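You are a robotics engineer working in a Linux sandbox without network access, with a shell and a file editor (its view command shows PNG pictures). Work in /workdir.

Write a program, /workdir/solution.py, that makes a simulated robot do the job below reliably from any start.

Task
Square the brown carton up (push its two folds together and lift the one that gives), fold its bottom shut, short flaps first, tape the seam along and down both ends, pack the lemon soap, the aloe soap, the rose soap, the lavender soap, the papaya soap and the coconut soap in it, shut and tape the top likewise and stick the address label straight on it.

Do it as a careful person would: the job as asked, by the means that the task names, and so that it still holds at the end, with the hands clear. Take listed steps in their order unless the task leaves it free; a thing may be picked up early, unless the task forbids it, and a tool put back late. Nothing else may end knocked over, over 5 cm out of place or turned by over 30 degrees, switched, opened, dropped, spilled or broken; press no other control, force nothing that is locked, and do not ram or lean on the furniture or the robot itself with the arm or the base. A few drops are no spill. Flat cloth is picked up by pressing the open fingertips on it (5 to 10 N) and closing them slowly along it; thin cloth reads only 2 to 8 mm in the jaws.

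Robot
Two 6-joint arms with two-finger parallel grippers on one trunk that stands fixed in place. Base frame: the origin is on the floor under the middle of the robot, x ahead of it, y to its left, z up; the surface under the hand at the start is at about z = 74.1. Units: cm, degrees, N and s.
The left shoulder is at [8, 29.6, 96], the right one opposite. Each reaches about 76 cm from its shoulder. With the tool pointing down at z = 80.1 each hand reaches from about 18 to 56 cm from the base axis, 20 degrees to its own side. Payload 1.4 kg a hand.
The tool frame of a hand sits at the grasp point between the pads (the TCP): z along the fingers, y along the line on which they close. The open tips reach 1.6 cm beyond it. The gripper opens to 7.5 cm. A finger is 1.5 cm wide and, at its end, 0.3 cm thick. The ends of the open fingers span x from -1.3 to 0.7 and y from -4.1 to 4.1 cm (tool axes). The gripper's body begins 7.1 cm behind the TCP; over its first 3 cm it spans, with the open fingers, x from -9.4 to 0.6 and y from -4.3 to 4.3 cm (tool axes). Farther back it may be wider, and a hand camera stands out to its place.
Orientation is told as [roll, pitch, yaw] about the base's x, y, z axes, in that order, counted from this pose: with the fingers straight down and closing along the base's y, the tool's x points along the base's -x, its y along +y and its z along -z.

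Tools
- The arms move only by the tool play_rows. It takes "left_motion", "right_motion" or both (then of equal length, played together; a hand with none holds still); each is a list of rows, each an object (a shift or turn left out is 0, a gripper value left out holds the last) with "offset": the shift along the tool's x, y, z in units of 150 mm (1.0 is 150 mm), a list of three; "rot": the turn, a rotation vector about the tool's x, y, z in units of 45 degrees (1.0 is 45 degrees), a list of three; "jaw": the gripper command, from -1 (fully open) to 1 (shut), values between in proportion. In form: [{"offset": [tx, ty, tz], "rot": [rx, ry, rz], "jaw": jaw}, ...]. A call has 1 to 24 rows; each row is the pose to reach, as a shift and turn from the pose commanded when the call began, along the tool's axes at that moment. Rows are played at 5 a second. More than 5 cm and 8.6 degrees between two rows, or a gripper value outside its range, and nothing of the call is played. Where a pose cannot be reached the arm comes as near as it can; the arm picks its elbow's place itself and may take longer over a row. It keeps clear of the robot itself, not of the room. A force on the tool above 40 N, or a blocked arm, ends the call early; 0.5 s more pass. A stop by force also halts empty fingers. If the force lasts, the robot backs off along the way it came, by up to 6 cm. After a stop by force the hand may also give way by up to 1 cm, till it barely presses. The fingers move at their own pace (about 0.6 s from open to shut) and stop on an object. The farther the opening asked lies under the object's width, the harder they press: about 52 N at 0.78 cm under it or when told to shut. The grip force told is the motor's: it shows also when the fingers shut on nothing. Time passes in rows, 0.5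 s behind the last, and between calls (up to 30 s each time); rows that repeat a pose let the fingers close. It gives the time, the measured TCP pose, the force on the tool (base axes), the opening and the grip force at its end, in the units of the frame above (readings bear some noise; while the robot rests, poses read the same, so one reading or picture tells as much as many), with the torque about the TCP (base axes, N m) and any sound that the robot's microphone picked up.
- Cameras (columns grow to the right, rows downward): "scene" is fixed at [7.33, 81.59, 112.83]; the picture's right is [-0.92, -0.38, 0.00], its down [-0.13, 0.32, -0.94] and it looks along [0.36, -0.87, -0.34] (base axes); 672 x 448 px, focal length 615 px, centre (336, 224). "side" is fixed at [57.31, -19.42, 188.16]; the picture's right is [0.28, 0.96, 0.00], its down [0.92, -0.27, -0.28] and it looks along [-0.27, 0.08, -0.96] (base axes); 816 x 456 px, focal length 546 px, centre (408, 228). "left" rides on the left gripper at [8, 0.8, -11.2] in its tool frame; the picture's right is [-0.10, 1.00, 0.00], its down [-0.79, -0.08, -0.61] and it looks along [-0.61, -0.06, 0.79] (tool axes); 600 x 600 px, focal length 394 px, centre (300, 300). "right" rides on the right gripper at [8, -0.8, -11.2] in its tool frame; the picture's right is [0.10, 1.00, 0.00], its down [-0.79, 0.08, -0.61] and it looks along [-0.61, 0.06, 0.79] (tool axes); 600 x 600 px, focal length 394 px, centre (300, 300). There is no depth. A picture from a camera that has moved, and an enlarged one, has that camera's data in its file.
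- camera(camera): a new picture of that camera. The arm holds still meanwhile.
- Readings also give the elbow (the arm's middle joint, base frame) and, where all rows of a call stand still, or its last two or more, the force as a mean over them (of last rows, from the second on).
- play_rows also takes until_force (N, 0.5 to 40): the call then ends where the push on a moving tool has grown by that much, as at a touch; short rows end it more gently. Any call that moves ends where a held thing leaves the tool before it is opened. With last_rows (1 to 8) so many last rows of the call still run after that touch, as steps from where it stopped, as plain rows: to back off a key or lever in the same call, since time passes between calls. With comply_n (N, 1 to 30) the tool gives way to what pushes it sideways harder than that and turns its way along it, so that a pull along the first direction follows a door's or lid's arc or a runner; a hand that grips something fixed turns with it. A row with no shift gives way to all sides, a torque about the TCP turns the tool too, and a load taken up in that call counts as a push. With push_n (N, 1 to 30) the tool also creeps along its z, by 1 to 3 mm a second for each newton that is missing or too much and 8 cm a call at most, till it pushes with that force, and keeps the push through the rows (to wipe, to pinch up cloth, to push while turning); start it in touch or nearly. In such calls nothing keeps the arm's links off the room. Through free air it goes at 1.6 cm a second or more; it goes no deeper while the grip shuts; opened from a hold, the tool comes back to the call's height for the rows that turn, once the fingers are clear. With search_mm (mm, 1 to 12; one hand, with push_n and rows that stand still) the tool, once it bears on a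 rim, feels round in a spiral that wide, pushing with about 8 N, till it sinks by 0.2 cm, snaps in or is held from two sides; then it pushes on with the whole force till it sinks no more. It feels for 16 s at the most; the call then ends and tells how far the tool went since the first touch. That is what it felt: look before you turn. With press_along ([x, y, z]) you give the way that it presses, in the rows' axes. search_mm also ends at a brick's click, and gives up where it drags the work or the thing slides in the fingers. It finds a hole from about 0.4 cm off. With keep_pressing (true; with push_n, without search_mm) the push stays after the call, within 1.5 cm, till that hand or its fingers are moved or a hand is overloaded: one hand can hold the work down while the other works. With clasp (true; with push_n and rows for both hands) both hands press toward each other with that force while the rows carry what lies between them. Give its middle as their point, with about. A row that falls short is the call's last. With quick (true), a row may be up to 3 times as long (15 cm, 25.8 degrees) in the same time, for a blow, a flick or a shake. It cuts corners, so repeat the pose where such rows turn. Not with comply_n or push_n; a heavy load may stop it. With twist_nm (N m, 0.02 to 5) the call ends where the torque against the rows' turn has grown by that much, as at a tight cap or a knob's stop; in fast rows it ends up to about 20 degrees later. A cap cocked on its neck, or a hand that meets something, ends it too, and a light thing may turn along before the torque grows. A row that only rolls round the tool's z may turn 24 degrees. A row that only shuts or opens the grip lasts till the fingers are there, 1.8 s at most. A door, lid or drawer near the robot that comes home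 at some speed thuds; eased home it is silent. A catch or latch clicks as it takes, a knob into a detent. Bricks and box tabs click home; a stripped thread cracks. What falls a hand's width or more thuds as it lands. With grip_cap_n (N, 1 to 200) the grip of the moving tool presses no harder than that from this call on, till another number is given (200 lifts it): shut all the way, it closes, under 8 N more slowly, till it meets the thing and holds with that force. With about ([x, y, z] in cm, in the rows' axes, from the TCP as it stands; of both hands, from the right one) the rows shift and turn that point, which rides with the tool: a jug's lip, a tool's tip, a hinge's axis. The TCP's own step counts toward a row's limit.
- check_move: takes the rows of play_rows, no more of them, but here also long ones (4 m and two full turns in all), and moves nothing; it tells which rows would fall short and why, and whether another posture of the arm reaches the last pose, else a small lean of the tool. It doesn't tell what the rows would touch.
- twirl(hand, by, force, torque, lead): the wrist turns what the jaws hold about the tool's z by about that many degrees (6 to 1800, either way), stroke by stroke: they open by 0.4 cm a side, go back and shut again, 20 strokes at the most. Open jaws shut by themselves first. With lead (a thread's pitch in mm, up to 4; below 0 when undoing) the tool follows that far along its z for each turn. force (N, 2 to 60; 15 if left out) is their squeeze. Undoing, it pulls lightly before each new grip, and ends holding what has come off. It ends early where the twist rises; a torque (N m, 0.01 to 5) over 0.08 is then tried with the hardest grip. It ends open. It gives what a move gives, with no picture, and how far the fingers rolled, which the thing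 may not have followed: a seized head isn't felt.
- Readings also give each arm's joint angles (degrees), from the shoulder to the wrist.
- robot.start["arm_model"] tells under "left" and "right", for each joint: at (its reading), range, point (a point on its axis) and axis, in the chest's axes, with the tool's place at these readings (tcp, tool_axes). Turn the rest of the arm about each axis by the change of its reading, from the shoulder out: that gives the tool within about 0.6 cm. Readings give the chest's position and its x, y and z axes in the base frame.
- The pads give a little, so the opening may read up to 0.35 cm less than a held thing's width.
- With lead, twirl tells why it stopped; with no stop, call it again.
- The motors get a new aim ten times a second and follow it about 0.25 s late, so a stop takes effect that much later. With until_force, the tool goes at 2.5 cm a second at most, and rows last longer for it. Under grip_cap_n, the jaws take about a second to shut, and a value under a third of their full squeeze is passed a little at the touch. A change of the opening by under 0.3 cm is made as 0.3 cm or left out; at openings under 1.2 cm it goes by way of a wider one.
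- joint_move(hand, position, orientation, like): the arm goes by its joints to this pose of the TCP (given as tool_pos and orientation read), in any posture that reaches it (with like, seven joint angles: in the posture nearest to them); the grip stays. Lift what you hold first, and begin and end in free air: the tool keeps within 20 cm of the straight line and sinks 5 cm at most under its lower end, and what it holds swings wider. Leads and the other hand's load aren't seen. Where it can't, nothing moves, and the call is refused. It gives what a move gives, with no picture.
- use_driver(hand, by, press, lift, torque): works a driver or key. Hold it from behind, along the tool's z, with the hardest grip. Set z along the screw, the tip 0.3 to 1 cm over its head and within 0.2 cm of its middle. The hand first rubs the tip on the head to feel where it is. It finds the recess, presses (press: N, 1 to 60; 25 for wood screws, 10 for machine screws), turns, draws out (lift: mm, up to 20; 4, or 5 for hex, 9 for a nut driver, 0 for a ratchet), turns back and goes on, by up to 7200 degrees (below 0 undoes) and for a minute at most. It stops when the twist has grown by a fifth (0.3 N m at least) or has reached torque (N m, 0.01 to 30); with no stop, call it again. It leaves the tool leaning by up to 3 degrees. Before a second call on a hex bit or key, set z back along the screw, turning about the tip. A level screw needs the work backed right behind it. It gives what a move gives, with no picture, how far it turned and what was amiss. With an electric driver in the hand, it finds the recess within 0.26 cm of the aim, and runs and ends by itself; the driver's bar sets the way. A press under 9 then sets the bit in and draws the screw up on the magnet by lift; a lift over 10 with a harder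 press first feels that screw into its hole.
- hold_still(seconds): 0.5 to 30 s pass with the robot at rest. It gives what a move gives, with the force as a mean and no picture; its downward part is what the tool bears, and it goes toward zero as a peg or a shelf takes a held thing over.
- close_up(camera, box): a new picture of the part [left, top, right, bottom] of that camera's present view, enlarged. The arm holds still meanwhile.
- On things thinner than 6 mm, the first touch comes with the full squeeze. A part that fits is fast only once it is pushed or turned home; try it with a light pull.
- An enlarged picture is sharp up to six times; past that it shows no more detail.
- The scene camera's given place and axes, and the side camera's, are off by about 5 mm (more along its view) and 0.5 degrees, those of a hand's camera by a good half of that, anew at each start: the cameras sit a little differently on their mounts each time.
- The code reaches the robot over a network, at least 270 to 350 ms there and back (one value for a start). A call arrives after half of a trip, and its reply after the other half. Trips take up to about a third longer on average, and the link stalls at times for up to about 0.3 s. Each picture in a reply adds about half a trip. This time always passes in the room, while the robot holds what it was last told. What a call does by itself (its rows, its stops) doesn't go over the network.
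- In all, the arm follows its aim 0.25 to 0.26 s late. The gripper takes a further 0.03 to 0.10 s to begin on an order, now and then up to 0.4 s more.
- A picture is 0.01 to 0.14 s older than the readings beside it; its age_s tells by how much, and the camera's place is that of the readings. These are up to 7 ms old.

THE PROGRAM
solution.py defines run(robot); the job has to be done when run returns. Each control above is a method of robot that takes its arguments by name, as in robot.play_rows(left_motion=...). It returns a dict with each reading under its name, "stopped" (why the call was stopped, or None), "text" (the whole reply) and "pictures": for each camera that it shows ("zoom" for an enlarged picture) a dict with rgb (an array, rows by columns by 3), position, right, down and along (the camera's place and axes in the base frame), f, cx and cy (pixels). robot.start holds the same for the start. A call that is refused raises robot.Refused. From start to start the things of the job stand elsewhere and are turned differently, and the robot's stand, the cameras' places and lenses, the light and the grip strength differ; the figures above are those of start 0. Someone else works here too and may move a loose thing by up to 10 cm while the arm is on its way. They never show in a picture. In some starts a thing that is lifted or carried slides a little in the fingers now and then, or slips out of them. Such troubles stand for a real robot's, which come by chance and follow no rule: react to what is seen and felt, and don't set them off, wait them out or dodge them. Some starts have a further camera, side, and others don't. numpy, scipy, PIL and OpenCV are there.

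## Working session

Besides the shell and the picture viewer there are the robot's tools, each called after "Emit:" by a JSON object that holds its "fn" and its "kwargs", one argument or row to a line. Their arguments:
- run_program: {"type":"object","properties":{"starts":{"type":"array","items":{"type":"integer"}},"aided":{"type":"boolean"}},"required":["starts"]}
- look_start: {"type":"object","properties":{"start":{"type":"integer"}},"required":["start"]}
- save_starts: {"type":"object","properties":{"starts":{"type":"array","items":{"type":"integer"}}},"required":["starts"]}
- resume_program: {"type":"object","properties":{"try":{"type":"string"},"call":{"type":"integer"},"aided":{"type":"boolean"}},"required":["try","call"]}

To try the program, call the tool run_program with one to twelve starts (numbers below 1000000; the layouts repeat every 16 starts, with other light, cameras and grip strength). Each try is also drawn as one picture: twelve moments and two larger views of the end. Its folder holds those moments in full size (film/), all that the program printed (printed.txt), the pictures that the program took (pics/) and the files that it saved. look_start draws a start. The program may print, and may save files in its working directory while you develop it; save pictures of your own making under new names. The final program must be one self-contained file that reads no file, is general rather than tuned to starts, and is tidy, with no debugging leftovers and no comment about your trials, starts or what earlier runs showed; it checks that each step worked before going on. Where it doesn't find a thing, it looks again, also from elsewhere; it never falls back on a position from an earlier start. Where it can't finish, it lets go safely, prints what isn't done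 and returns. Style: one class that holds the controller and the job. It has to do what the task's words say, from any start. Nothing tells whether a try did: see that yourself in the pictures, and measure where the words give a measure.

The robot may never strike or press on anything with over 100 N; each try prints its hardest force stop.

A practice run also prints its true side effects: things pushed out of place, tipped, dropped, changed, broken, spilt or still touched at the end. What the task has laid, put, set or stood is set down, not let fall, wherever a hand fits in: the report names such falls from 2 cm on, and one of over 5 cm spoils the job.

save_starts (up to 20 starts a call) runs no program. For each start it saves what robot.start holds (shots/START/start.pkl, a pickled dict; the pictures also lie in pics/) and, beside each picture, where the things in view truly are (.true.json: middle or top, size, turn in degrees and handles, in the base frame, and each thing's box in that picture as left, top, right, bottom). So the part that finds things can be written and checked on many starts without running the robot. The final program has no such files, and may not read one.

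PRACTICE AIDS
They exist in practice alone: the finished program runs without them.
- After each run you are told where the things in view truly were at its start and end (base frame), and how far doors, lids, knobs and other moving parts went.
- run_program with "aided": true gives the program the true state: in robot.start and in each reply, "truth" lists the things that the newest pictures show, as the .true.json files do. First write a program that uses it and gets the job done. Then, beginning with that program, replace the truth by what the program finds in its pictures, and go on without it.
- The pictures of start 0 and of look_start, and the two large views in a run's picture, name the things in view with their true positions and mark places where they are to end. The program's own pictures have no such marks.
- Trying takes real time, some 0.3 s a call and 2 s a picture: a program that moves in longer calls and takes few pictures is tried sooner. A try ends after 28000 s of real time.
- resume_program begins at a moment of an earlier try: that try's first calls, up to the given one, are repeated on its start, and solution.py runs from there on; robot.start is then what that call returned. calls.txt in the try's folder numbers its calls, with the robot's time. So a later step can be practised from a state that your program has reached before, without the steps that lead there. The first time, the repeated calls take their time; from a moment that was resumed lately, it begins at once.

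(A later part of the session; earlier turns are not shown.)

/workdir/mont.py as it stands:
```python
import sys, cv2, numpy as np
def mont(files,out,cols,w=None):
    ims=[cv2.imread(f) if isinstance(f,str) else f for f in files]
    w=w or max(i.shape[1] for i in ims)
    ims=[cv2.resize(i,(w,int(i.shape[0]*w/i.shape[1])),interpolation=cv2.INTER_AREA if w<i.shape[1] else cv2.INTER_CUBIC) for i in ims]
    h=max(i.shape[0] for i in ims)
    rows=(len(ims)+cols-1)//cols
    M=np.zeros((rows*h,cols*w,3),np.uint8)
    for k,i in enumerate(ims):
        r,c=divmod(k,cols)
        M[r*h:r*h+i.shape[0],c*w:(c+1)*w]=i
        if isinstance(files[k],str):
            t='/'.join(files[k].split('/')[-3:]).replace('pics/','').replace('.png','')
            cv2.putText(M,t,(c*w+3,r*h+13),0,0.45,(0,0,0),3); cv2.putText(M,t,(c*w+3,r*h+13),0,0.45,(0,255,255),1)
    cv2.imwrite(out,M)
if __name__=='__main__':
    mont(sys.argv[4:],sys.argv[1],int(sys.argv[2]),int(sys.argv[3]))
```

View /workdir/runs/003_start2/film.png

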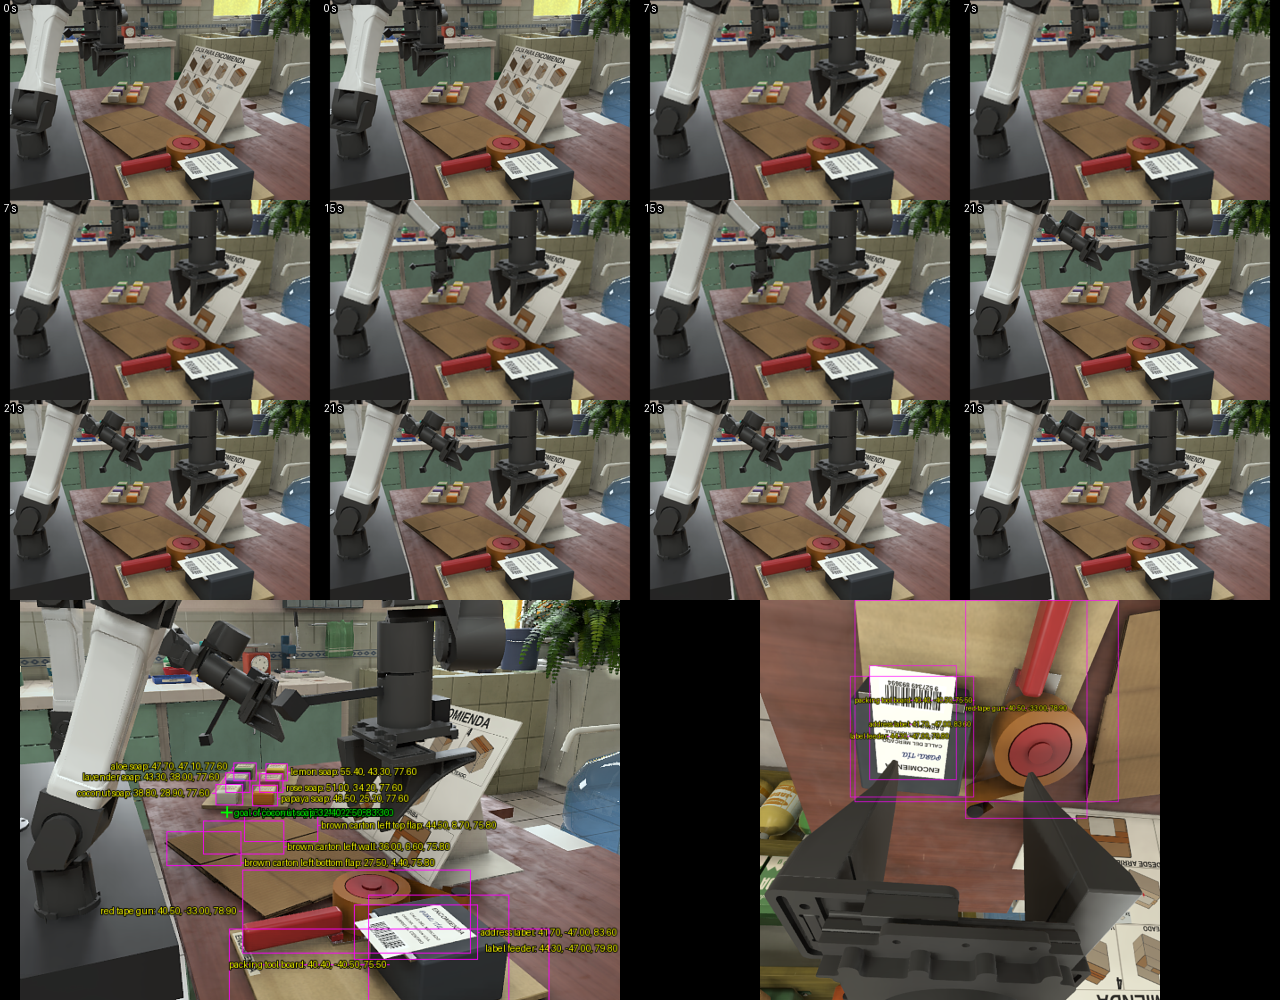

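```bash
mkdir -p /workdir/dev; cd /workdir; cat > dev/geom.py <<'E'
import numpy as np
from scipy.spatial.transform import Rotation

X, Y, Z = np.eye(3)
SIDE = {"left": 1.0, "right": -1.0}
DOWNWARD = np.diag([-1.0, 1.0, -1.0])
JOINT_RANGE = np.array([[-148, 173], [-88, 118], [2, 175], [-88, 88], [2, 178], [-118, 118]], float)


def vec(*values):
    return np.array(values, float)


def unit(v):
    v = np.asarray(v, float)
    return v / np.linalg.norm(v)


def sind(a):
    return np.sin(np.radians(a))


def cosd(a):
    return np.cos(np.radians(a))


def atan2d(y, x):
    return np.degrees(np.arctan2(y, x))


def wrap(angle, period=360.0):
    return (angle + period / 2) % period - period / 2


def rot(axis, degrees):
    return Rotation.from_rotvec(unit(axis) * np.radians(degrees)).as_matrix()


def rotvec(matrix):
    return np.degrees(Rotation.from_matrix(matrix).as_rotvec())


def from_rotvec(degrees):
    return Rotation.from_rotvec(np.radians(degrees)).as_matrix()


def pose(position=(0, 0, 0), axes=None):
    matrix = np.eye(4)
    matrix[:3, 3] = position
    if axes is not None:
        matrix[:3, :3] = axes
    return matrix


def inverse(matrix):
    return pose(-matrix[:3, :3].T @ matrix[:3, 3], matrix[:3, :3].T)


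def apply(matrix, points):
    return np.asarray(points, float) @ matrix[:3, :3].T + matrix[:3, 3]


def shifted(matrix, shift):
    return pose(matrix[:3, 3] + shift, matrix[:3, :3])


def turn_about(point, axis, degrees):
    axes = rot(axis, degrees)
    return pose(np.asarray(point, float) - axes @ point, axes)


def blend(a, b, share):
    turn = from_rotvec(share * rotvec(a[:3, :3].T @ b[:3, :3]))
    return pose(a[:3, 3] + share * (b[:3, 3] - a[:3, 3]), a[:3, :3] @ turn)


def apart(a, b):
    """Distance and angle between two poses."""
    return np.linalg.norm(a[:3, 3] - b[:3, 3]), np.linalg.norm(rotvec(a[:3, :3].T @ b[:3, :3]))


def tool_axes(azimuth=0.0, lean=0.0, spin=0.0):
    """Fingers leaning out of straight down toward an azimuth, then spun about themselves."""
    return rot(Z, azimuth) @ rot(Y, -lean) @ rot(Z, spin) @ DOWNWARD


def arm_chain(hand, joints):
    """Tool pose and the places of shoulder, elbow and the two wrist joints."""
    side = SIDE[hand]
    q1, q2, q3, q4, q5, q6 = joints
    swing = rot(Z, -side * q1)

    def along(angle):
        return swing @ vec(sind(angle), 0, cosd(angle))

    shoulder = vec(6, 30 * side, 96) + 2 * swing[:, 0]
    elbow = shoulder + 26.4 * along(q2)
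    wrist = elbow + 25.22 * along(q2 + q3 - 13.76)
    knuckle = wrist + 7.4 * along(q2 + q3 + q4)
    axes = swing @ rot(Y, q2 + q3 + q4 - 180) @ rot(X, side * (q5 - 90)) @ rot(Z, side * q6) @ DOWNWARD
    return pose(knuckle + axes @ vec(4.4, 0, 16.63), axes), np.array([shoulder, elbow, wrist, knuckle])


def arm_joints(hand, tool):
    """Joint angles for a tool pose, or None where the arm is too short."""
    side = SIDE[hand]
    knuckle = apply(tool, (-4.4, 0, -16.63)) - vec(6, 30 * side, 96)
    azimuth = atan2d(knuckle[1], knuckle[0])
    local = rot(Z, -azimuth) @ tool[:3, :3] @ DOWNWARD
    pitch = atan2d(local[0, 2], local[2, 2])
    roll = -np.degrees(np.arcsin(np.clip(local[1, 2], -1, 1)))
    spin = atan2d(local[1, 0], local[1, 1])
    out = np.hypot(knuckle[0], knuckle[1]) - 2 + 7.4 * sind(pitch)
    up = knuckle[2] + 7.4 * cosd(pitch)
    bend = (out**2 + up**2 - 26.4**2 - 25.22**2) / (2 * 26.4 * 25.22)
    if abs(bend) > 1:
        return None
    bend = np.degrees(np.arccos(bend))
    q2 = atan2d(out, up) - atan2d(25.22 * sind(bend), 26.4 + 25.22 * cosd(bend))
    q3 = bend + 13.76
    return vec(-side * azimuth, q2, q3, wrap(pitch + 180 - q2 - q3), 90 + side * roll, side * spin)


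def joint_margin(hand, tool):
    """Degrees left to the nearest joint stop; below zero the pose is out of reach."""
    joints = arm_joints(hand, tool)
    if joints is None:
        return -90.0
    return min((joints - JOINT_RANGE[:, 0]).min(), (JOINT_RANGE[:, 1] - joints).min(), (joints[2] - 25) / 2)
E
cat > dev/base.py <<'E'
import sys, os, pickle, json, time
import numpy as np, cv2
from geom import *
np.set_printoptions(precision=1, suppress=True, linewidth=200)

class Base:
    def __init__(s, robot, resume=None):
        s.robot=robot; s.n=0; s.truth={}; s.logf=open('log.txt','w')
        s.at={}; s.force={}; s.width={}; s.joints={}; s.torque={}
        s.read(robot.start)
        s.cmd={h:s.at[h].copy() for h in SIDE}
        s.mem={}; s.shots=0
        if resume:
            d=pickle.load(open(f'/workdir/runs/{resume[0]}/st/{resume[1]}.pkl','rb'))
            s.cmd=d['cmd']; s.mem=d['mem']; s.n=resume[1]
            t=s.truth; s.truth=d['truth']; s.truth.update(t)
        os.makedirs('st',exist_ok=True); os.makedirs('im',exist_ok=True)
    def log(s,*a):
        print(*a,file=s.logf,flush=True)
    def read(s,r):
        for h in SIDE:
            if h+'_tool_pos' in r:
                s.at[h]=pose(r[h+'_tool_pos'],Rotation.from_euler('xyz',r[h+'_orientation'],degrees=True).as_matrix()@DOWNWARD)
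                s.force[h]=np.array(r.get(h+'_mean force',r[h+'_ft_force']),float)
                s.torque[h]=np.array(r[h+'_torque'])
                s.width[h]=r[h+'_gripper_width']
                s.joints[h]=np.delete(np.array(r[h+'_joint angles']),2)
        s.fresh={}
        for t in r.get('truth') or []:
            s.truth[t['name']]=t; s.fresh[t['name']]=t
        s.last=r
    def call(s,name,**kw):
        r=getattr(s.robot,name)(**kw); s.n+=1; s.read(r)
        return r
    def save(s):
        pickle.dump(dict(cmd=s.cmd,mem=s.mem,truth=s.truth,at=s.at,fresh=s.fresh,width=s.width),open(f'st/{s.n}.pkl','wb'))
    def report(s,r,hands,tag=''):
        extra=[l for l in r['text'].split('\n') if not l.startswith(('left_','right_','chest','clock','left joints','right joints'))]
        o=f"#{s.n} t={r.get('clock')} {tag}"
        for h in hands:
            o+=f" | {h[0].upper()} {s.at[h][:3,3]} e{s.at[h][:3,3]-s.cmd[h][:3,3]} a{apart(s.at[h],s.cmd[h])[1]:.1f} F{s.force[h]} w{s.width[h]}"
        s.log(o,*extra)
    def carton(s):
        o=[]
        for n,t in s.fresh.items():
            if n=='brown carton': o.append(f"C{t['centre']} yaw{t['yaw']} tilt{t['tilt']}")
            elif 'now' in t: o.append(''.join(w[0] if w not in('back',) else 'k' for w in n.split()[2:])+f"={t['now']:.0f}")
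            elif n=='red tape gun': o.append(f"G{t['centre']} yaw{t['yaw']} tilt{t['tilt']}")
        return ' '.join(sorted(o))
    def play(s,paths,jaw=None,tag='',**kw):
        n=len(next(iter(paths.values())))
        for h,p in paths.items():
            m=min(joint_margin(h,t) for t in p)
            if m<1: s.log('  !! margin',h,round(m,1),[arm_joints(h,t) for t in p if joint_margin(h,t)==m][0])
        for i in range(0,n,24):
            args={}
            for h,p in paths.items():
                inv=inverse(s.cmd[h]); rows=[]
                for t in p[i:i+24]:
                    d=inv@t
                    row={'offset':(d[:3,3]/15).tolist(),'rot':(rotvec(d[:3,:3])/45).tolist()}
                    if jaw and h in jaw: row['jaw']=float(np.clip(1-2*jaw[h]/7.5,-1,1))
                    rows.append(row)
                args[h+'_motion']=rows
            r=s.call('play_rows',**args,**kw)
            for h,p in paths.items():
                s.cmd[h]=s.at[h].copy() if (r['stopped'] or 'push_n' in kw or 'comply_n' in kw) else p[i:i+24][-1].copy()
            s.report(r,paths,tag); s.save()
            if r['stopped']: break
        return r
    def move(s,left=None,right=None,step=2.5,turn=6,jaw=None,rest=0,**kw):
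        ways={h:([w] if isinstance(w,np.ndarray) and w.ndim==2 else list(w)) for h,w in (('left',left),('right',right)) if w is not None}
        n=max(len(w) for w in ways.values())
        ways={h:[s.cmd[h]]+w+[w[-1]]*(n-len(w)) for h,w in ways.items()}
        paths={h:[] for h in ways}
        for i in range(n):
            k=1
            for w in ways.values():
                d,a=apart(w[i],w[i+1]); k=max(k,int(np.ceil(d/step-1e-6)),int(np.ceil(a/turn-1e-6)))
            for h,w in ways.items(): paths[h]+=[blend(w[i],w[i+1],j/k) for j in range(1,k+1)]
        for h in paths: paths[h]+=[paths[h][-1]]*rest
        return s.play(paths,jaw,**kw)
    def swing(s,left=None,right=None,jaw=None,**kw):
        ways={}
        for h,t in (('left',left),('right',right)):
            if t is None: continue
            a,b=arm_joints(h,s.cmd[h]),arm_joints(h,t)
            ways[h]=(a,b)
        for k in range(1,200):
            paths={h:[arm_chain(h,a+(b-a)*j/k)[0] for j in range(k+1)] for h,(a,b) in ways.items()}
            if all(apart(p[j],p[j+1])[0]<4 and apart(p[j],p[j+1])[1]<8 for p in paths.values() for j in range(k)): break
        return s.play({h:p[1:] for h,p in paths.items()},jaw,**kw)
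    def grip(s,rows=4,**kw):
        jaw={h:kw.pop(h) for h in list(kw) if h in SIDE}
        return s.play({h:[s.cmd[h]]*rows for h in jaw},jaw,tag='grip',**kw)
    def sync(s,h,t=None):
        t=s.cmd[h] if t is None else t
        r=s.call('joint_move',hand=h,position=t[:3,3].tolist(),orientation=Rotation.from_matrix(t[:3,:3]@DOWNWARD).as_euler('xyz',degrees=True).tolist())
        s.cmd[h]=t.copy(); s.report(r,[h],'sync'); s.save()
    def wait(s,t):
        r=s.call('hold_still',seconds=t); s.report(r,SIDE,'wait'); s.save()
    def shot(s,cam,at=None,radius=25,tag=''):
        if at is None:
            p=s.call('camera',camera=cam)['pictures'][cam]
            s.mem.setdefault('cams',{})[cam]={k:(v if k!='rgb' else v.shape) for k,v in p.items()}
        else:
            if cam not in s.mem.get('cams',{}) or cam in SIDE:
                if cam in s.robot.start.get('pictures',{}) and cam not in SIDE:
                    s.mem.setdefault('cams',{})[cam]={k:(v if k!='rgb' else v.shape) for k,v in s.robot.start['pictures'][cam].items()}
                else: s.shot(cam)
            c=s.mem['cams'][cam]; d=np.asarray(at)-c['position']; z=d@c['along']
            u=c['cx']+c['f']*(d@c['right'])/z; v=c['cy']+c['f']*(d@c['down'])/z
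            H,W=c['rgb'][:2]; h=min(c['f']*radius/z,H/2); w=h*W/H
            u=np.clip(u,w,W-w); v=np.clip(v,h,H-h)
            p=s.call('close_up',camera=cam,box=[int(u-w),int(v-h),int(u+w),int(v+h)])['pictures']['zoom']
        name=f'im/{s.n:03d}_{cam}_{tag}'
        cv2.imwrite(name+'.png',p['rgb'][:,:,::-1])
        pickle.dump(dict(cam={k:v for k,v in p.items() if k!='rgb'},truth=s.fresh,at=dict(s.at),width=dict(s.width)),open(name+'.pkl','wb'))
        s.log(f'#{s.n} shot {cam} {tag}:',s.carton()); s.save()
        return p
E
cat > dev/t_kin.py <<'E'
import pickle
from geom import *
for i in range(4):
    r=pickle.load(open(f'/workdir/shots/{i}/start.pkl','rb'))
    for h in SIDE:
        q=np.delete(r['arm_model'][h]['at'],2)
        T=pose(r[h+'_tool_pos'],Rotation.from_euler('xyz',r[h+'_orientation'],degrees=True).as_matrix()@DOWNWARD)
        print(np.round(apart(arm_chain(h,q)[0],T),2),np.round(arm_joints(h,T)-q,1))
T=pose([45.24,10.22,94.67],Rotation.from_euler('xyz',[-0.2,-59.2,-28.8],degrees=True).as_matrix()@DOWNWARD)
print(arm_joints('left',T))
E
cd dev; python3 t_kin.py
cat > /workdir/solution.py <<'E'
import sys; sys.path.insert(0,'/workdir/dev'); sys.dont_write_bytecode=True
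def run(robot):
    import exp, shutil, traceback
    shutil.copy('/workdir/dev/exp.py','exp_copy.py')
    exp.run(robot)
E
cat > exp.py <<'E'
from base import *
def run(robot):
    s=Base(robot)
    s.move(right=pose((42,-44,97),tool_axes(0,0)))
    s.shot('right')
    g=s.truth['red tape gun']; s.log(g, s.truth.get('label feeder'), s.truth.get('packing tool board'))
    c=np.array(g['centre'])
    s.swing(right=pose(c+(12,0,12),tool_axes(0,15)))
    s.shot('right')
    s.swing(right=pose(c+(10,16,12),tool_axes(-70,40)))
    s.shot('right')
    s.swing(right=pose((45,-12,92),tool_axes(0,90,0)),left=pose((45,25,95),tool_axes(0,90,90)),jaw={'right':0})
    s.shot('side',c,16,'gun')
    s.shot('side',c+(9,0,0),7,'gun')
    s.shot('side',(37,-12,95),14,'hand')
    s.shot('side',(37,25,95),14,'hand')
    s.shot('scene',(37,25,95),12,'hand')
    s.swing(left=pose((25,55,105),tool_axes(30,60,0)))
    s.shot('scene',(37,-12,95),12,'hand')
    s.shot('scene',c,12,'gun')
E
```

```text
[0.02 0.06] [ 0. -0. -0.  0.  0. -0.]
[0.02 0.07] [-0.  -0.1  0.  -0.   0.   0. ]
[0.04 0.07] [ 0.1  0.  -0.  -0.   0.1  0.1]
[0.01 0.03] [-0. -0.  0. -0. -0.  0.]
[0.01 0.05] [-0. -0.  0. -0.  0. -0.]
[0.02 0.04] [ 0.  0. -0.  0. -0.  0.]
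[0.01 0.06] [-0.  -0.   0.1 -0.1 -0.  -0. ]
[0.02 0.06] [-0.   0.1 -0.2  0.1 -0.   0. ]
[ 25.87571848   2.57430617 128.60906748 -10.34529186  87.28851397
  -1.49855591]
```

Emit:
{"fn": "run_program", "kwargs": {
  "starts": [0],
  "aided": true
}}

```text
start 0: the program ran to its end; ended at 22 s after 15 calls; force stops 0; side effects: none; picture: runs/004_start0/film.png
truly, at the start (base frame, cm): brown carton middle [34.5, -7.9, 74.3], turned -96.0 degrees; lemon soap middle [43.6, 34.5, 76.6], turned 170.0 degrees; brown carton inside top [30.0, -7.5, 82.4], turned -96.0 degrees; aloe soap middle [35.3, 36.0, 76.6], turned 170.0 degrees; rose soap middle [41.8, 24.1, 76.6], turned 170.0 degrees; lavender soap middle [33.5, 25.5, 76.6], turned 170.0 degrees; papaya soap middle [40.0, 13.7, 76.6], turned 170.0 degrees; coconut soap middle [31.7, 15.1, 76.6], turned 170.0 degrees; address label middle [43.1, -58.7, 82.7], turned -84.0 degrees; soap board middle [37.7, 25.4, 74.6], turned 170.0 degrees; brown carton left bottom flap middle [26.1, -4.1, 74.9], turned to 0.0 degrees (shut 90.0, open 0.0); brown carton front bottom flap middle [25.4, -7.0, 74.3], turned to 0.0 degrees (shut 90.0, open 0.0); brown carton left wall middle [34.8, -5.0, 74.9], turned to 2.0 degrees (shut 90.0, open 0.0); brown carton left top flap middle [43.5, -5.9, 74.9], turned to 0.0 degrees (shut 90.0, open 0.0); brown carton back bottom flap middle [23.7, -22.9, 75.2], turned to 0.0 degrees (shut 90.0, open 0.0); brown carton front top flap middle [43.5, -8.9, 74.3], turned to 0.0 degrees (shut 90.0, open 0.0)
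truly, at the end (base frame, cm): brown carton middle [34.5, -7.9, 74.3], turned -96.0 degrees; lemon soap middle [43.6, 34.5, 76.6], turned 170.0 degrees; brown carton inside top [30.0, -7.5, 82.4], turned -96.0 degrees; aloe soap middle [35.3, 36.0, 76.6], turned 170.0 degrees; rose soap middle [41.8, 24.1, 76.6], turned 170.0 degrees; lavender soap middle [33.5, 25.5, 76.6], turned 170.0 degrees; papaya soap middle [40.0, 13.7, 76.6], turned 170.0 degrees; coconut soap middle [31.7, 15.1, 76.6], turned 170.0 degrees; address label middle [43.1, -58.7, 82.7], turned -84.0 degrees; brown carton front top flap middle [43.5, -8.9, 74.3], turned to 0.0 degrees (shut 90.0, open 0.0); brown carton left top flap middle [43.5, -5.9, 74.9], turned to 0.0 degrees (shut 90.0, open 0.0); brown carton left wall middle [34.8, -5.0, 74.9], turned to 2.0 degrees (shut 90.0, open 0.0); brown carton back top flap middle [41.9, -24.8, 75.2], turned to 0.0 degrees (shut 90.0, open 0.0); brown carton back wall middle [32.8, -23.9, 75.2], turned to 178.0 degrees (shut 90.0, open 0.0); carton leaflet middle [67.7, -10.9, 87.4], turned -111.0 degrees; brown carton left bottom flap middle [26.1, -4.1, 74.9], turned to 0.0 degrees (shut 90.0, open 0.0)
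truly, parts that move: brown carton left bottom flap turns from 90 (shut) to 0 (open) degrees: 0 at the start, 0 to 0 on the way, 0 at the end; brown carton front bottom flap turns from 90 (shut) to 0 (open) degrees: 0 at the start, 0 to 0 on the way, 0 at the end; brown carton left wall turns from 90 (shut) to 0 (open) degrees: 2 at the start, 2 to 2 on the way, 2 at the end; brown carton left top flap turns from 90 (shut) to 0 (open) degrees: 0 at the start, 0 to 0 on the way, 0 at the end; brown carton back bottom flap turns from 90 (shut) to 0 (open) degrees: 0 at the start, 0 to 0 on the way, 0 at the end; brown carton front top flap turns from 90 (shut) to 0 (open) degrees: 0 at the start, 0 to 0 on the way, 0 at the end; brown carton back top flap turns from 90 (shut) to 0 (open) degrees: 0 at the start, 0 to 0 on the way, 0 at the end; brown carton back wall turns from 90 (shut) to 0 (open) degrees: 178 at the start, 178 to 178 on the way, 178 at the end
```

```bash
cd /workdir; cat > last.sh <<'E'
#!/bin/bash
# last.sh COLS W [glob] : print log of the newest run, montage its shots into tmp/m.png
d=$(ls -d /workdir/runs/* | tail -1); echo $d; cut -c1-${CUT:-260} $d/log.txt | grep -E "${G:-.}"; grep -A30 Traceback $d/printed.txt | tail -8
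python3 /workdir/mont.py /workdir/tmp/m.png ${1:-3} ${2:-600} $d/im/*${3}*.png
E
chmod +x last.sh; CUT=600 ./last.sh 3 660
```

```text
/workdir/runs/004_start0
#1 t=4.3  | R [ 41.9 -44.   97. ] e[-0.1 -0.   0. ] a0.6 F[-1.5 -0.2 -0.3] w7.5
#2 shot right : C[34.5, -7.9, 74.3] yaw-96.0 tilt0 G[40.0, -45.0, 78.1] yaw6.0 tilt0 ktf=0 rtf=-0 rw=2
{'name': 'red tape gun', 'centre': [40.0, -45.0, 78.1], 'size': [30.7, 12.5, 5.8], 'yaw': 6.0, 'tilt': 0, 'foot_top_z': [75.2, 81.0], 'handles': [[30.9, -47.7, 78.1]]} {'name': 'label feeder', 'centre': [45.6, -58.5, 78.9], 'size': [12.0, 11.8, 7.5], 'yaw': -84.0, 'tilt': 0, 'foot_top_z': [75.2, 82.7]} {'name': 'packing tool board', 'centre': [40.9, -52.5, 74.6], 'size': [26.0, 32.0, 1.1], 'yaw': -84.0, 'tilt': 0, 'foot_top_z': [74.1, 75.2]}
#3 t=6.4  | R [ 51.5 -45.1  90.4] e[-0.5 -0.1  0.3] a0.8 F[-2.3  0.5 -0.3] w7.5
#4 shot right : C[34.5, -7.9, 74.3] yaw-96.0 tilt0 G[40.0, -45.0, 78.1] yaw6.0 tilt0 ktf=0 kw=178 lbf=0
#5 t=10.0  | R [ 50.  -28.9  89.7] e[ 0.   0.1 -0.4] a1.2 F[ 2.  -0.1 -0.7] w7.5
#6 shot right : C[34.5, -7.9, 74.3] yaw-96.0 tilt0 G[40.0, -45.0, 78.1] yaw6.0 tilt0 ftf=0 ktf=0 kw=178 ltf=0
  !! margin left -10.7 [  1.5  24.  164.7 -98.7  91.5  90. ]
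#7 t=14.5  | L [46.7 24.4 93.2] e[ 1.7 -0.6 -1.8] a7.6 F[ 0.4  0.6 -0.1] w7.5 | R [ 45.3 -12.1  91.3] e[ 0.3 -0.1 -0.7] a1.0 F[ 0.3  0.9 -0.3] w0.0 left hand out of reach, approached as far as the arm can: row 16 (row 16: joint 4 at its end (1 is at the shoulder); short by 2.3 cm and 7.0 degrees)
#8 shot side gun: C[34.5, -7.9, 74.3] yaw-96.0 tilt0 ftf=0 ktf=0 kw=178 ltf=0 lw=2
#9 shot side gun: C[34.5, -7.9, 74.3] yaw-96.0 tilt0 ftf=0 ktf=0 kw=178 ltf=0 lw=2
#10 shot side hand: C[34.5, -7.9, 74.3] yaw-96.0 tilt0 ftf=0 ktf=0 kw=178 ltf=0 lw=2
#11 shot side hand: C[34.5, -7.9, 74.3] yaw-96.0 tilt0 ftf=0 ktf=0 kw=178 ltf=0 lw=2
#12 shot scene hand: C[34.5, -7.9, 74.3] yaw-96.0 tilt0 ftf=0 ktf=0 kw=178 ltf=0 lw=2
  !! margin left -2.3 [ -3.   20.5 162.2 -90.3  89.4  82.7]
#13 t=20.9  | L [ 28.1  53.9 106.7] e[ 3.1 -1.1  1.7] a6.7 F[ 0.2 -0.5 -0.1] w7.5
#14 shot scene hand: C[34.5, -7.9, 74.3] yaw-96.0 tilt0 ftf=0 ktf=0 kw=178 lbf=0 ltf=0 lw=2
#15 shot scene gun: C[34.5, -7.9, 74.3] yaw-96.0 tilt0 ftf=0 ktf=0 kw=178 lbf=0 ltf=0 lw=2
```

View /workdir/tmp/m.png

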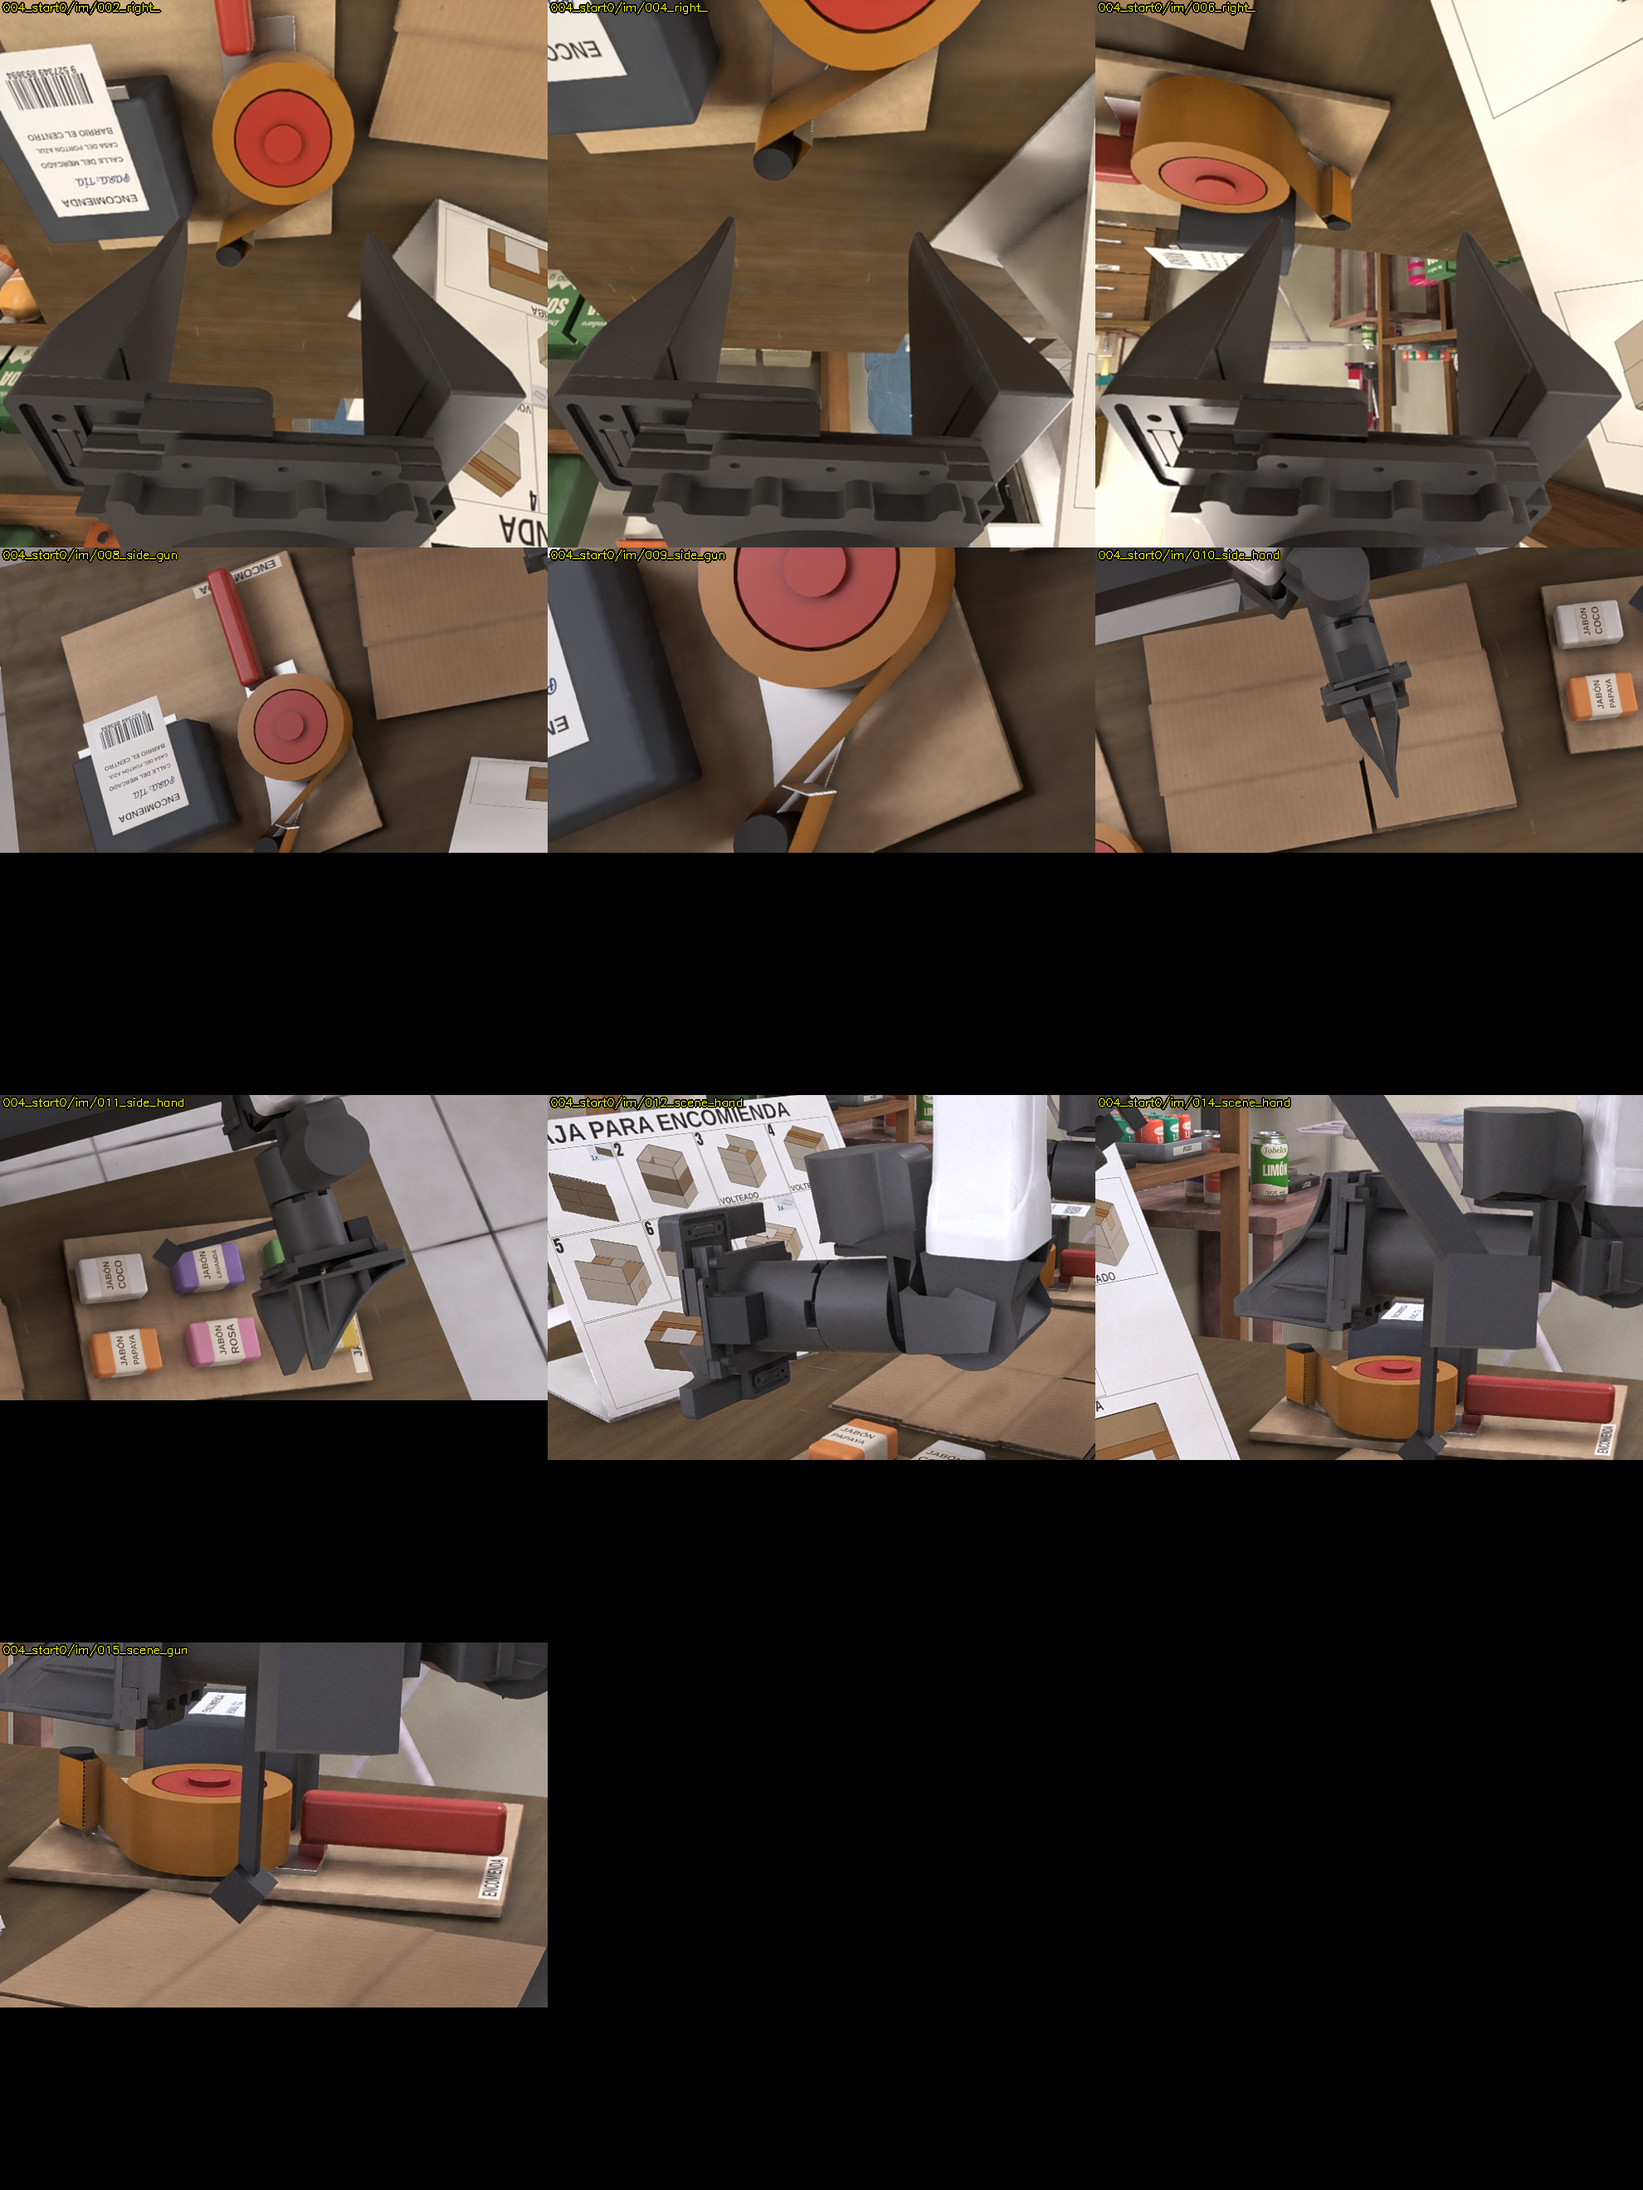

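```bash
cd /workdir/dev; cat > viz.py <<'E'
import cv2, pickle, numpy as np
from geom import *
def load(name):
    d=pickle.load(open(name+'.pkl','rb')); c=d['cam']; c['rgb']=cv2.imread(name+'.png')[:,:,::-1].copy(); return c,d
def proj(c,P):
    d=np.asarray(P,float)-c['position']; z=d@c['along']
    return np.stack([c['cx']+c['f']*(d@c['right'])/z,c['cy']+c['f']*(d@c['down'])/z],-1)
def rect(c,o,u,v,ur,vr,k=25,grid=True):
    a=np.arange(ur[0],ur[1],1/k); b=np.arange(vr[1],vr[0],-1/k)
    P=np.asarray(o)+a[None,:,None]*u+b[:,None,None]*v
    m=(proj(c,P)-.5).astype(np.float32)
    im=cv2.remap(c['rgb'][:,:,::-1].copy(),m[...,0],m[...,1],cv2.INTER_CUBIC)
    if grid:
        ov=im.copy()
        for x in range(int(ur[0]),int(ur[1])+1):
            px=int((x-ur[0])*k); cv2.line(ov,(px,0),(px,9999),(255,255,0) if x%5==0 else (160,160,160),1)
            if x%5==0: cv2.putText(im,str(x),(px+2,12),0,.45,(0,255,255),1);cv2.putText(ov,str(x),(px+2,12),0,.45,(0,255,255),1)
        for y in range(int(vr[0]),int(vr[1])+1):
            py=int((vr[1]-y)*k); cv2.line(ov,(0,py),(9999,py),(255,255,0) if y%5==0 else (160,160,160),1)
            if y%5==0: cv2.putText(im,str(y),(2,py-2),0,.45,(0,255,255),1);cv2.putText(ov,str(y),(2,py-2),0,.45,(0,255,255),1)
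        im=cv2.addWeighted(im,.65,ov,.35,0)
    return im
E
cat > /tmp/a.py <<'E'
import sys; sys.path.insert(0,'/workdir/dev')
from viz import *
d='/workdir/runs/004_start0/im/'
R=rot(Z,6)
c,_=load(d+'008_side_gun'); a=rect(c,(30.9,-47.7,80.6),R[:,0],R[:,1],(-8,27),(-4,12),28)
c,_=load(d+'015_scene_gun'); b=rect(c,vec(30.9,-47.7,78.1)+R[:,1],R[:,0],Z,(-8,27),(-5,5),28)
c,m=load(d+'011_side_hand'); T=m['at']['left']; e=rect(c,T[:3,3]+Z*3.75,T[:3,2],T[:3,0],(-26,4),(-12,13),16)
c,m=load(d+'010_side_hand'); T=m['at']['right']; f=rect(c,T[:3,3]+Z*4.4,T[:3,2],T[:3,1],(-26,4),(-12,13),16)
g=np.hstack([e,f]); g=np.pad(g,((0,0),(0,a.shape[1]-g.shape[1]),(0,0)))
cv2.imwrite('/workdir/tmp/m.png',np.vstack([a,b,g]))
print(m['truth'].get('carton leaflet'))
E
python3 /tmp/a.py
```

```text
{'name': 'carton leaflet', 'centre': [67.7, -10.9, 87.4], 'size': [42.0, 19.3, 26.5], 'yaw': -111.0, 'tilt': 0, 'foot_top_z': [74.1, 100.6]}
```

View /workdir/tmp/m.png

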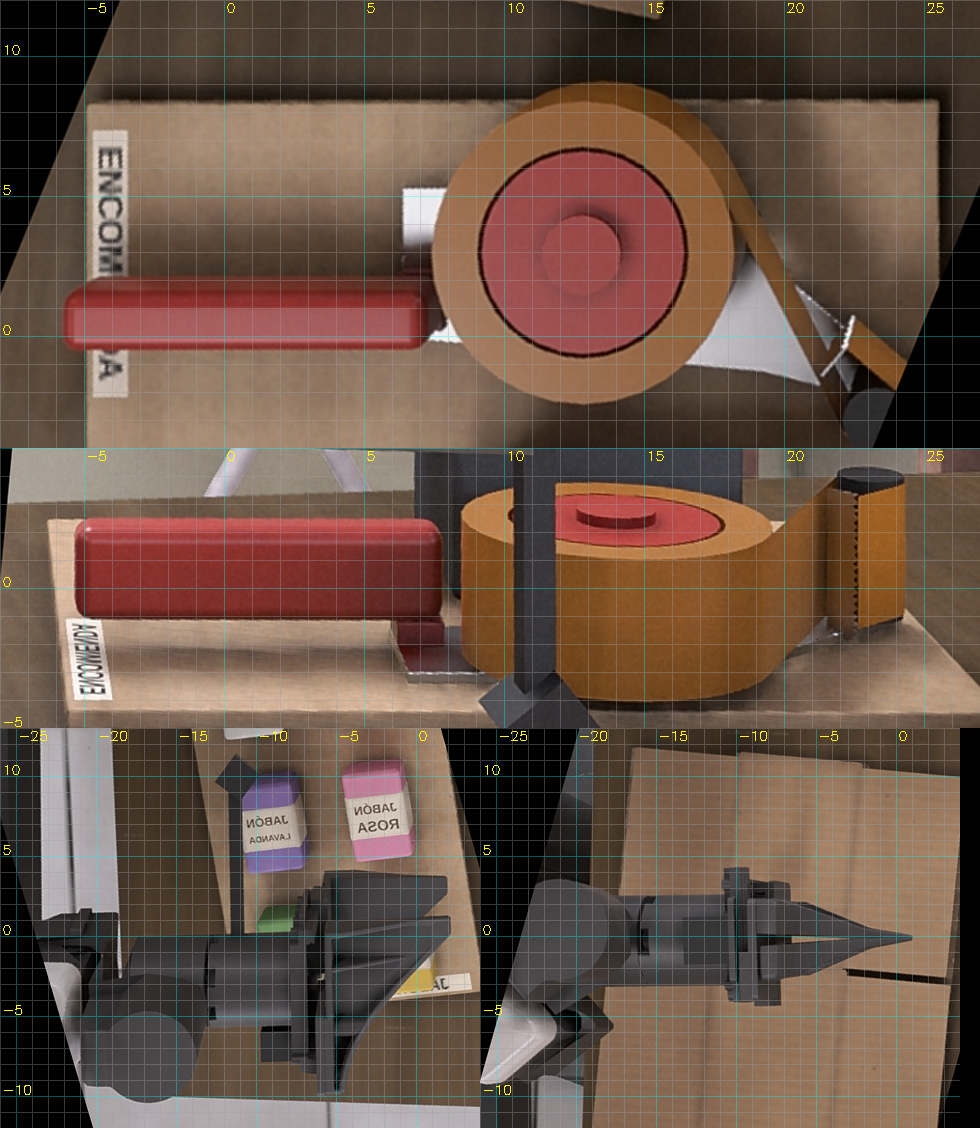

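```bash
cd /workdir
cd dev; cat > exp.py <<'E'
from base import *
def run(robot):
    s=Base(robot)
    c=s.truth['brown carton']; zt=c['foot_top_z'][0]
    F=pose((c['centre'][0],c['centre'][1],zt),rot(Z,c['yaw']+90))
    s.mem.update(F=F,zt=zt)
    def tip(p,roll):
        A=rot(X,roll)@DOWNWARD
        return F@pose(vec(*p)-A@vec(-0.3,0,1.6),A)
    mid=apply(F,(0,-5,8))
    s.move(left=[tip((0,13,12),-25),tip((0,13,0.2),-25)],right=[tip((0,-28.5,12),5),tip((0,-28.5,0.2),5)],jaw={'left':0,'right':0})
    s.move(left=tip((0,11.3,0.0),-25),right=tip((0,-27.0,0.1),5),step=0.5)
    s.shot('scene',mid,20)
    def arc(a,b):
        return [tip((0,-11-16*cosd(t)+0.3,max(16*sind(t)-min(2.5,t/6),0.2)),5+min(t,90)/6) for t in np.linspace(a,b,int(abs(b-a)/4)+2)]
    s.move(right=arc(2,20),step=0.7)
    s.shot('scene',mid,20)
    s.move(right=arc(20,90))
    s.shot('scene',mid,20)
    s.move(right=arc(90,40))
    s.shot('scene',mid,20)
    s.move(right=arc(40,90))
    s.move(left=tip((0,5.3,0.2),-50),right=shifted(s.cmd['right'],-6*F[:3,1]),step=1)
    F=F@pose((0,-6,0))
    s.move(right=arc(90,115))
    s.shot('scene',mid,20)
    s.move(right=arc(115,50))
    s.shot('scene',mid,20)
    s.wait(10)
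    s.shot('side',mid,25)
E
```

```text
(no output)
```

Emit:
{"fn": "run_program", "kwargs": {
  "starts": [9],
  "aided": true
}}

```text
start 9: the program ran to its end; ended at 45 s after 17 calls; force stops 0; side effects: soap carton is still touched; picture: runs/005_start9/film.png
truly, at the start (base frame, cm): brown carton middle [39.3, -3.3, 74.2], turned -87.0 degrees; lemon soap middle [47.9, 20.5, 76.7], turned 42.0 degrees; brown carton inside top [34.9, -3.5, 82.4], turned -87.0 degrees; aloe soap middle [54.1, 26.2, 76.7], turned 42.0 degrees; rose soap middle [40.7, 28.4, 76.7], turned 42.0 degrees; lavender soap middle [46.9, 34.0, 76.7], turned 42.0 degrees; papaya soap middle [33.5, 36.3, 76.7], turned 42.0 degrees; coconut soap middle [39.7, 41.9, 76.7], turned 42.0 degrees; address label middle [46.0, -53.9, 82.6], turned -87.0 degrees; brown carton left bottom flap middle [30.4, -0.7, 74.9], turned to 0.0 degrees (shut 90.0, open 0.0); brown carton front bottom flap middle [30.2, -3.7, 74.2], turned to 0.0 degrees (shut 90.0, open 0.0); soap board middle [44.2, 30.8, 74.6], turned 42.0 degrees; brown carton left wall middle [39.2, -0.2, 74.9], turned to 2.0 degrees (shut 90.0, open 0.0); brown carton back bottom flap middle [31.1, -19.7, 75.2], turned to 0.0 degrees (shut 90.0, open 0.0); brown carton left top flap middle [47.9, 0.2, 74.9], turned to 0.0 degrees (shut 90.0, open 0.0); brown carton back wall middle [40.2, -19.2, 75.2], turned to 178.0 degrees (shut 90.0, open 0.0)
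truly, at the end (base frame, cm): brown carton middle [39.4, -7.7, 74.2], turned -88.0 degrees; lemon soap middle [47.9, 20.5, 76.7], turned 42.0 degrees; brown carton inside top [34.9, -7.8, 82.4], turned -88.0 degrees; aloe soap middle [54.1, 26.2, 76.7], turned 42.0 degrees; rose soap middle [40.7, 28.4, 76.7], turned 42.0 degrees; lavender soap middle [46.9, 34.0, 76.7], turned 42.0 degrees; papaya soap middle [33.5, 36.3, 76.7], turned 42.0 degrees; coconut soap middle [39.7, 41.9, 76.7], turned 42.0 degrees; address label middle [46.0, -53.9, 82.6], turned -87.0 degrees; brown carton left wall middle [39.3, -4.7, 74.9], turned to 2.0 degrees (shut 90.0, open 0.0); brown carton left bottom flap middle [30.6, -5.0, 74.9], turned to 0.0 degrees (shut 90.0, open 0.0); brown carton back wall middle [39.9, -23.7, 75.2], turned to 178.0 degrees (shut 90.0, open 0.0); brown carton left top flap middle [48.0, -4.4, 74.9], turned to 0.0 degrees (shut 90.0, open 0.0); red tape gun middle [43.6, -40.1, 78.0], turned 3.0 degrees; brown carton front bottom flap middle [30.3, -8.0, 74.2], turned to 0.0 degrees (shut 90.0, open 0.0); brown carton right bottom flap middle [31.3, -27.0, 74.5], turned to -0.0 degrees (shut 90.0, open 0.0)
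truly, parts that move: brown carton left bottom flap turns from 90 (shut) to 0 (open) degrees: 0 at the start, 0 to 0 on the way, 0 at the end; brown carton front bottom flap turns from 90 (shut) to 0 (open) degrees: 0 at the start, 0 to 0 on the way, 0 at the end; brown carton left wall turns from 90 (shut) to 0 (open) degrees: 2 at the start, 2 to 2 on the way, 2 at the end; brown carton back bottom flap turns from 90 (shut) to 0 (open) degrees: 0 at the start, 0 to 0 on the way, 0 at the end; brown carton left top flap turns from 90 (shut) to 0 (open) degrees: 0 at the start, 0 to 0 on the way, 0 at the end; brown carton back wall turns from 90 (shut) to 0 (open) degrees: 178 at the start, 178 to 178 on the way, 178 at the end; brown carton right wall turns from 90 (shut) to 0 (open) degrees: 2 at the start, 2 to 2 on the way, 2 at the end; brown carton right bottom flap turns from 90 (shut) to 0 (open) degrees: -0 at the start, -0 to -0 on the way, -0 at the end
```

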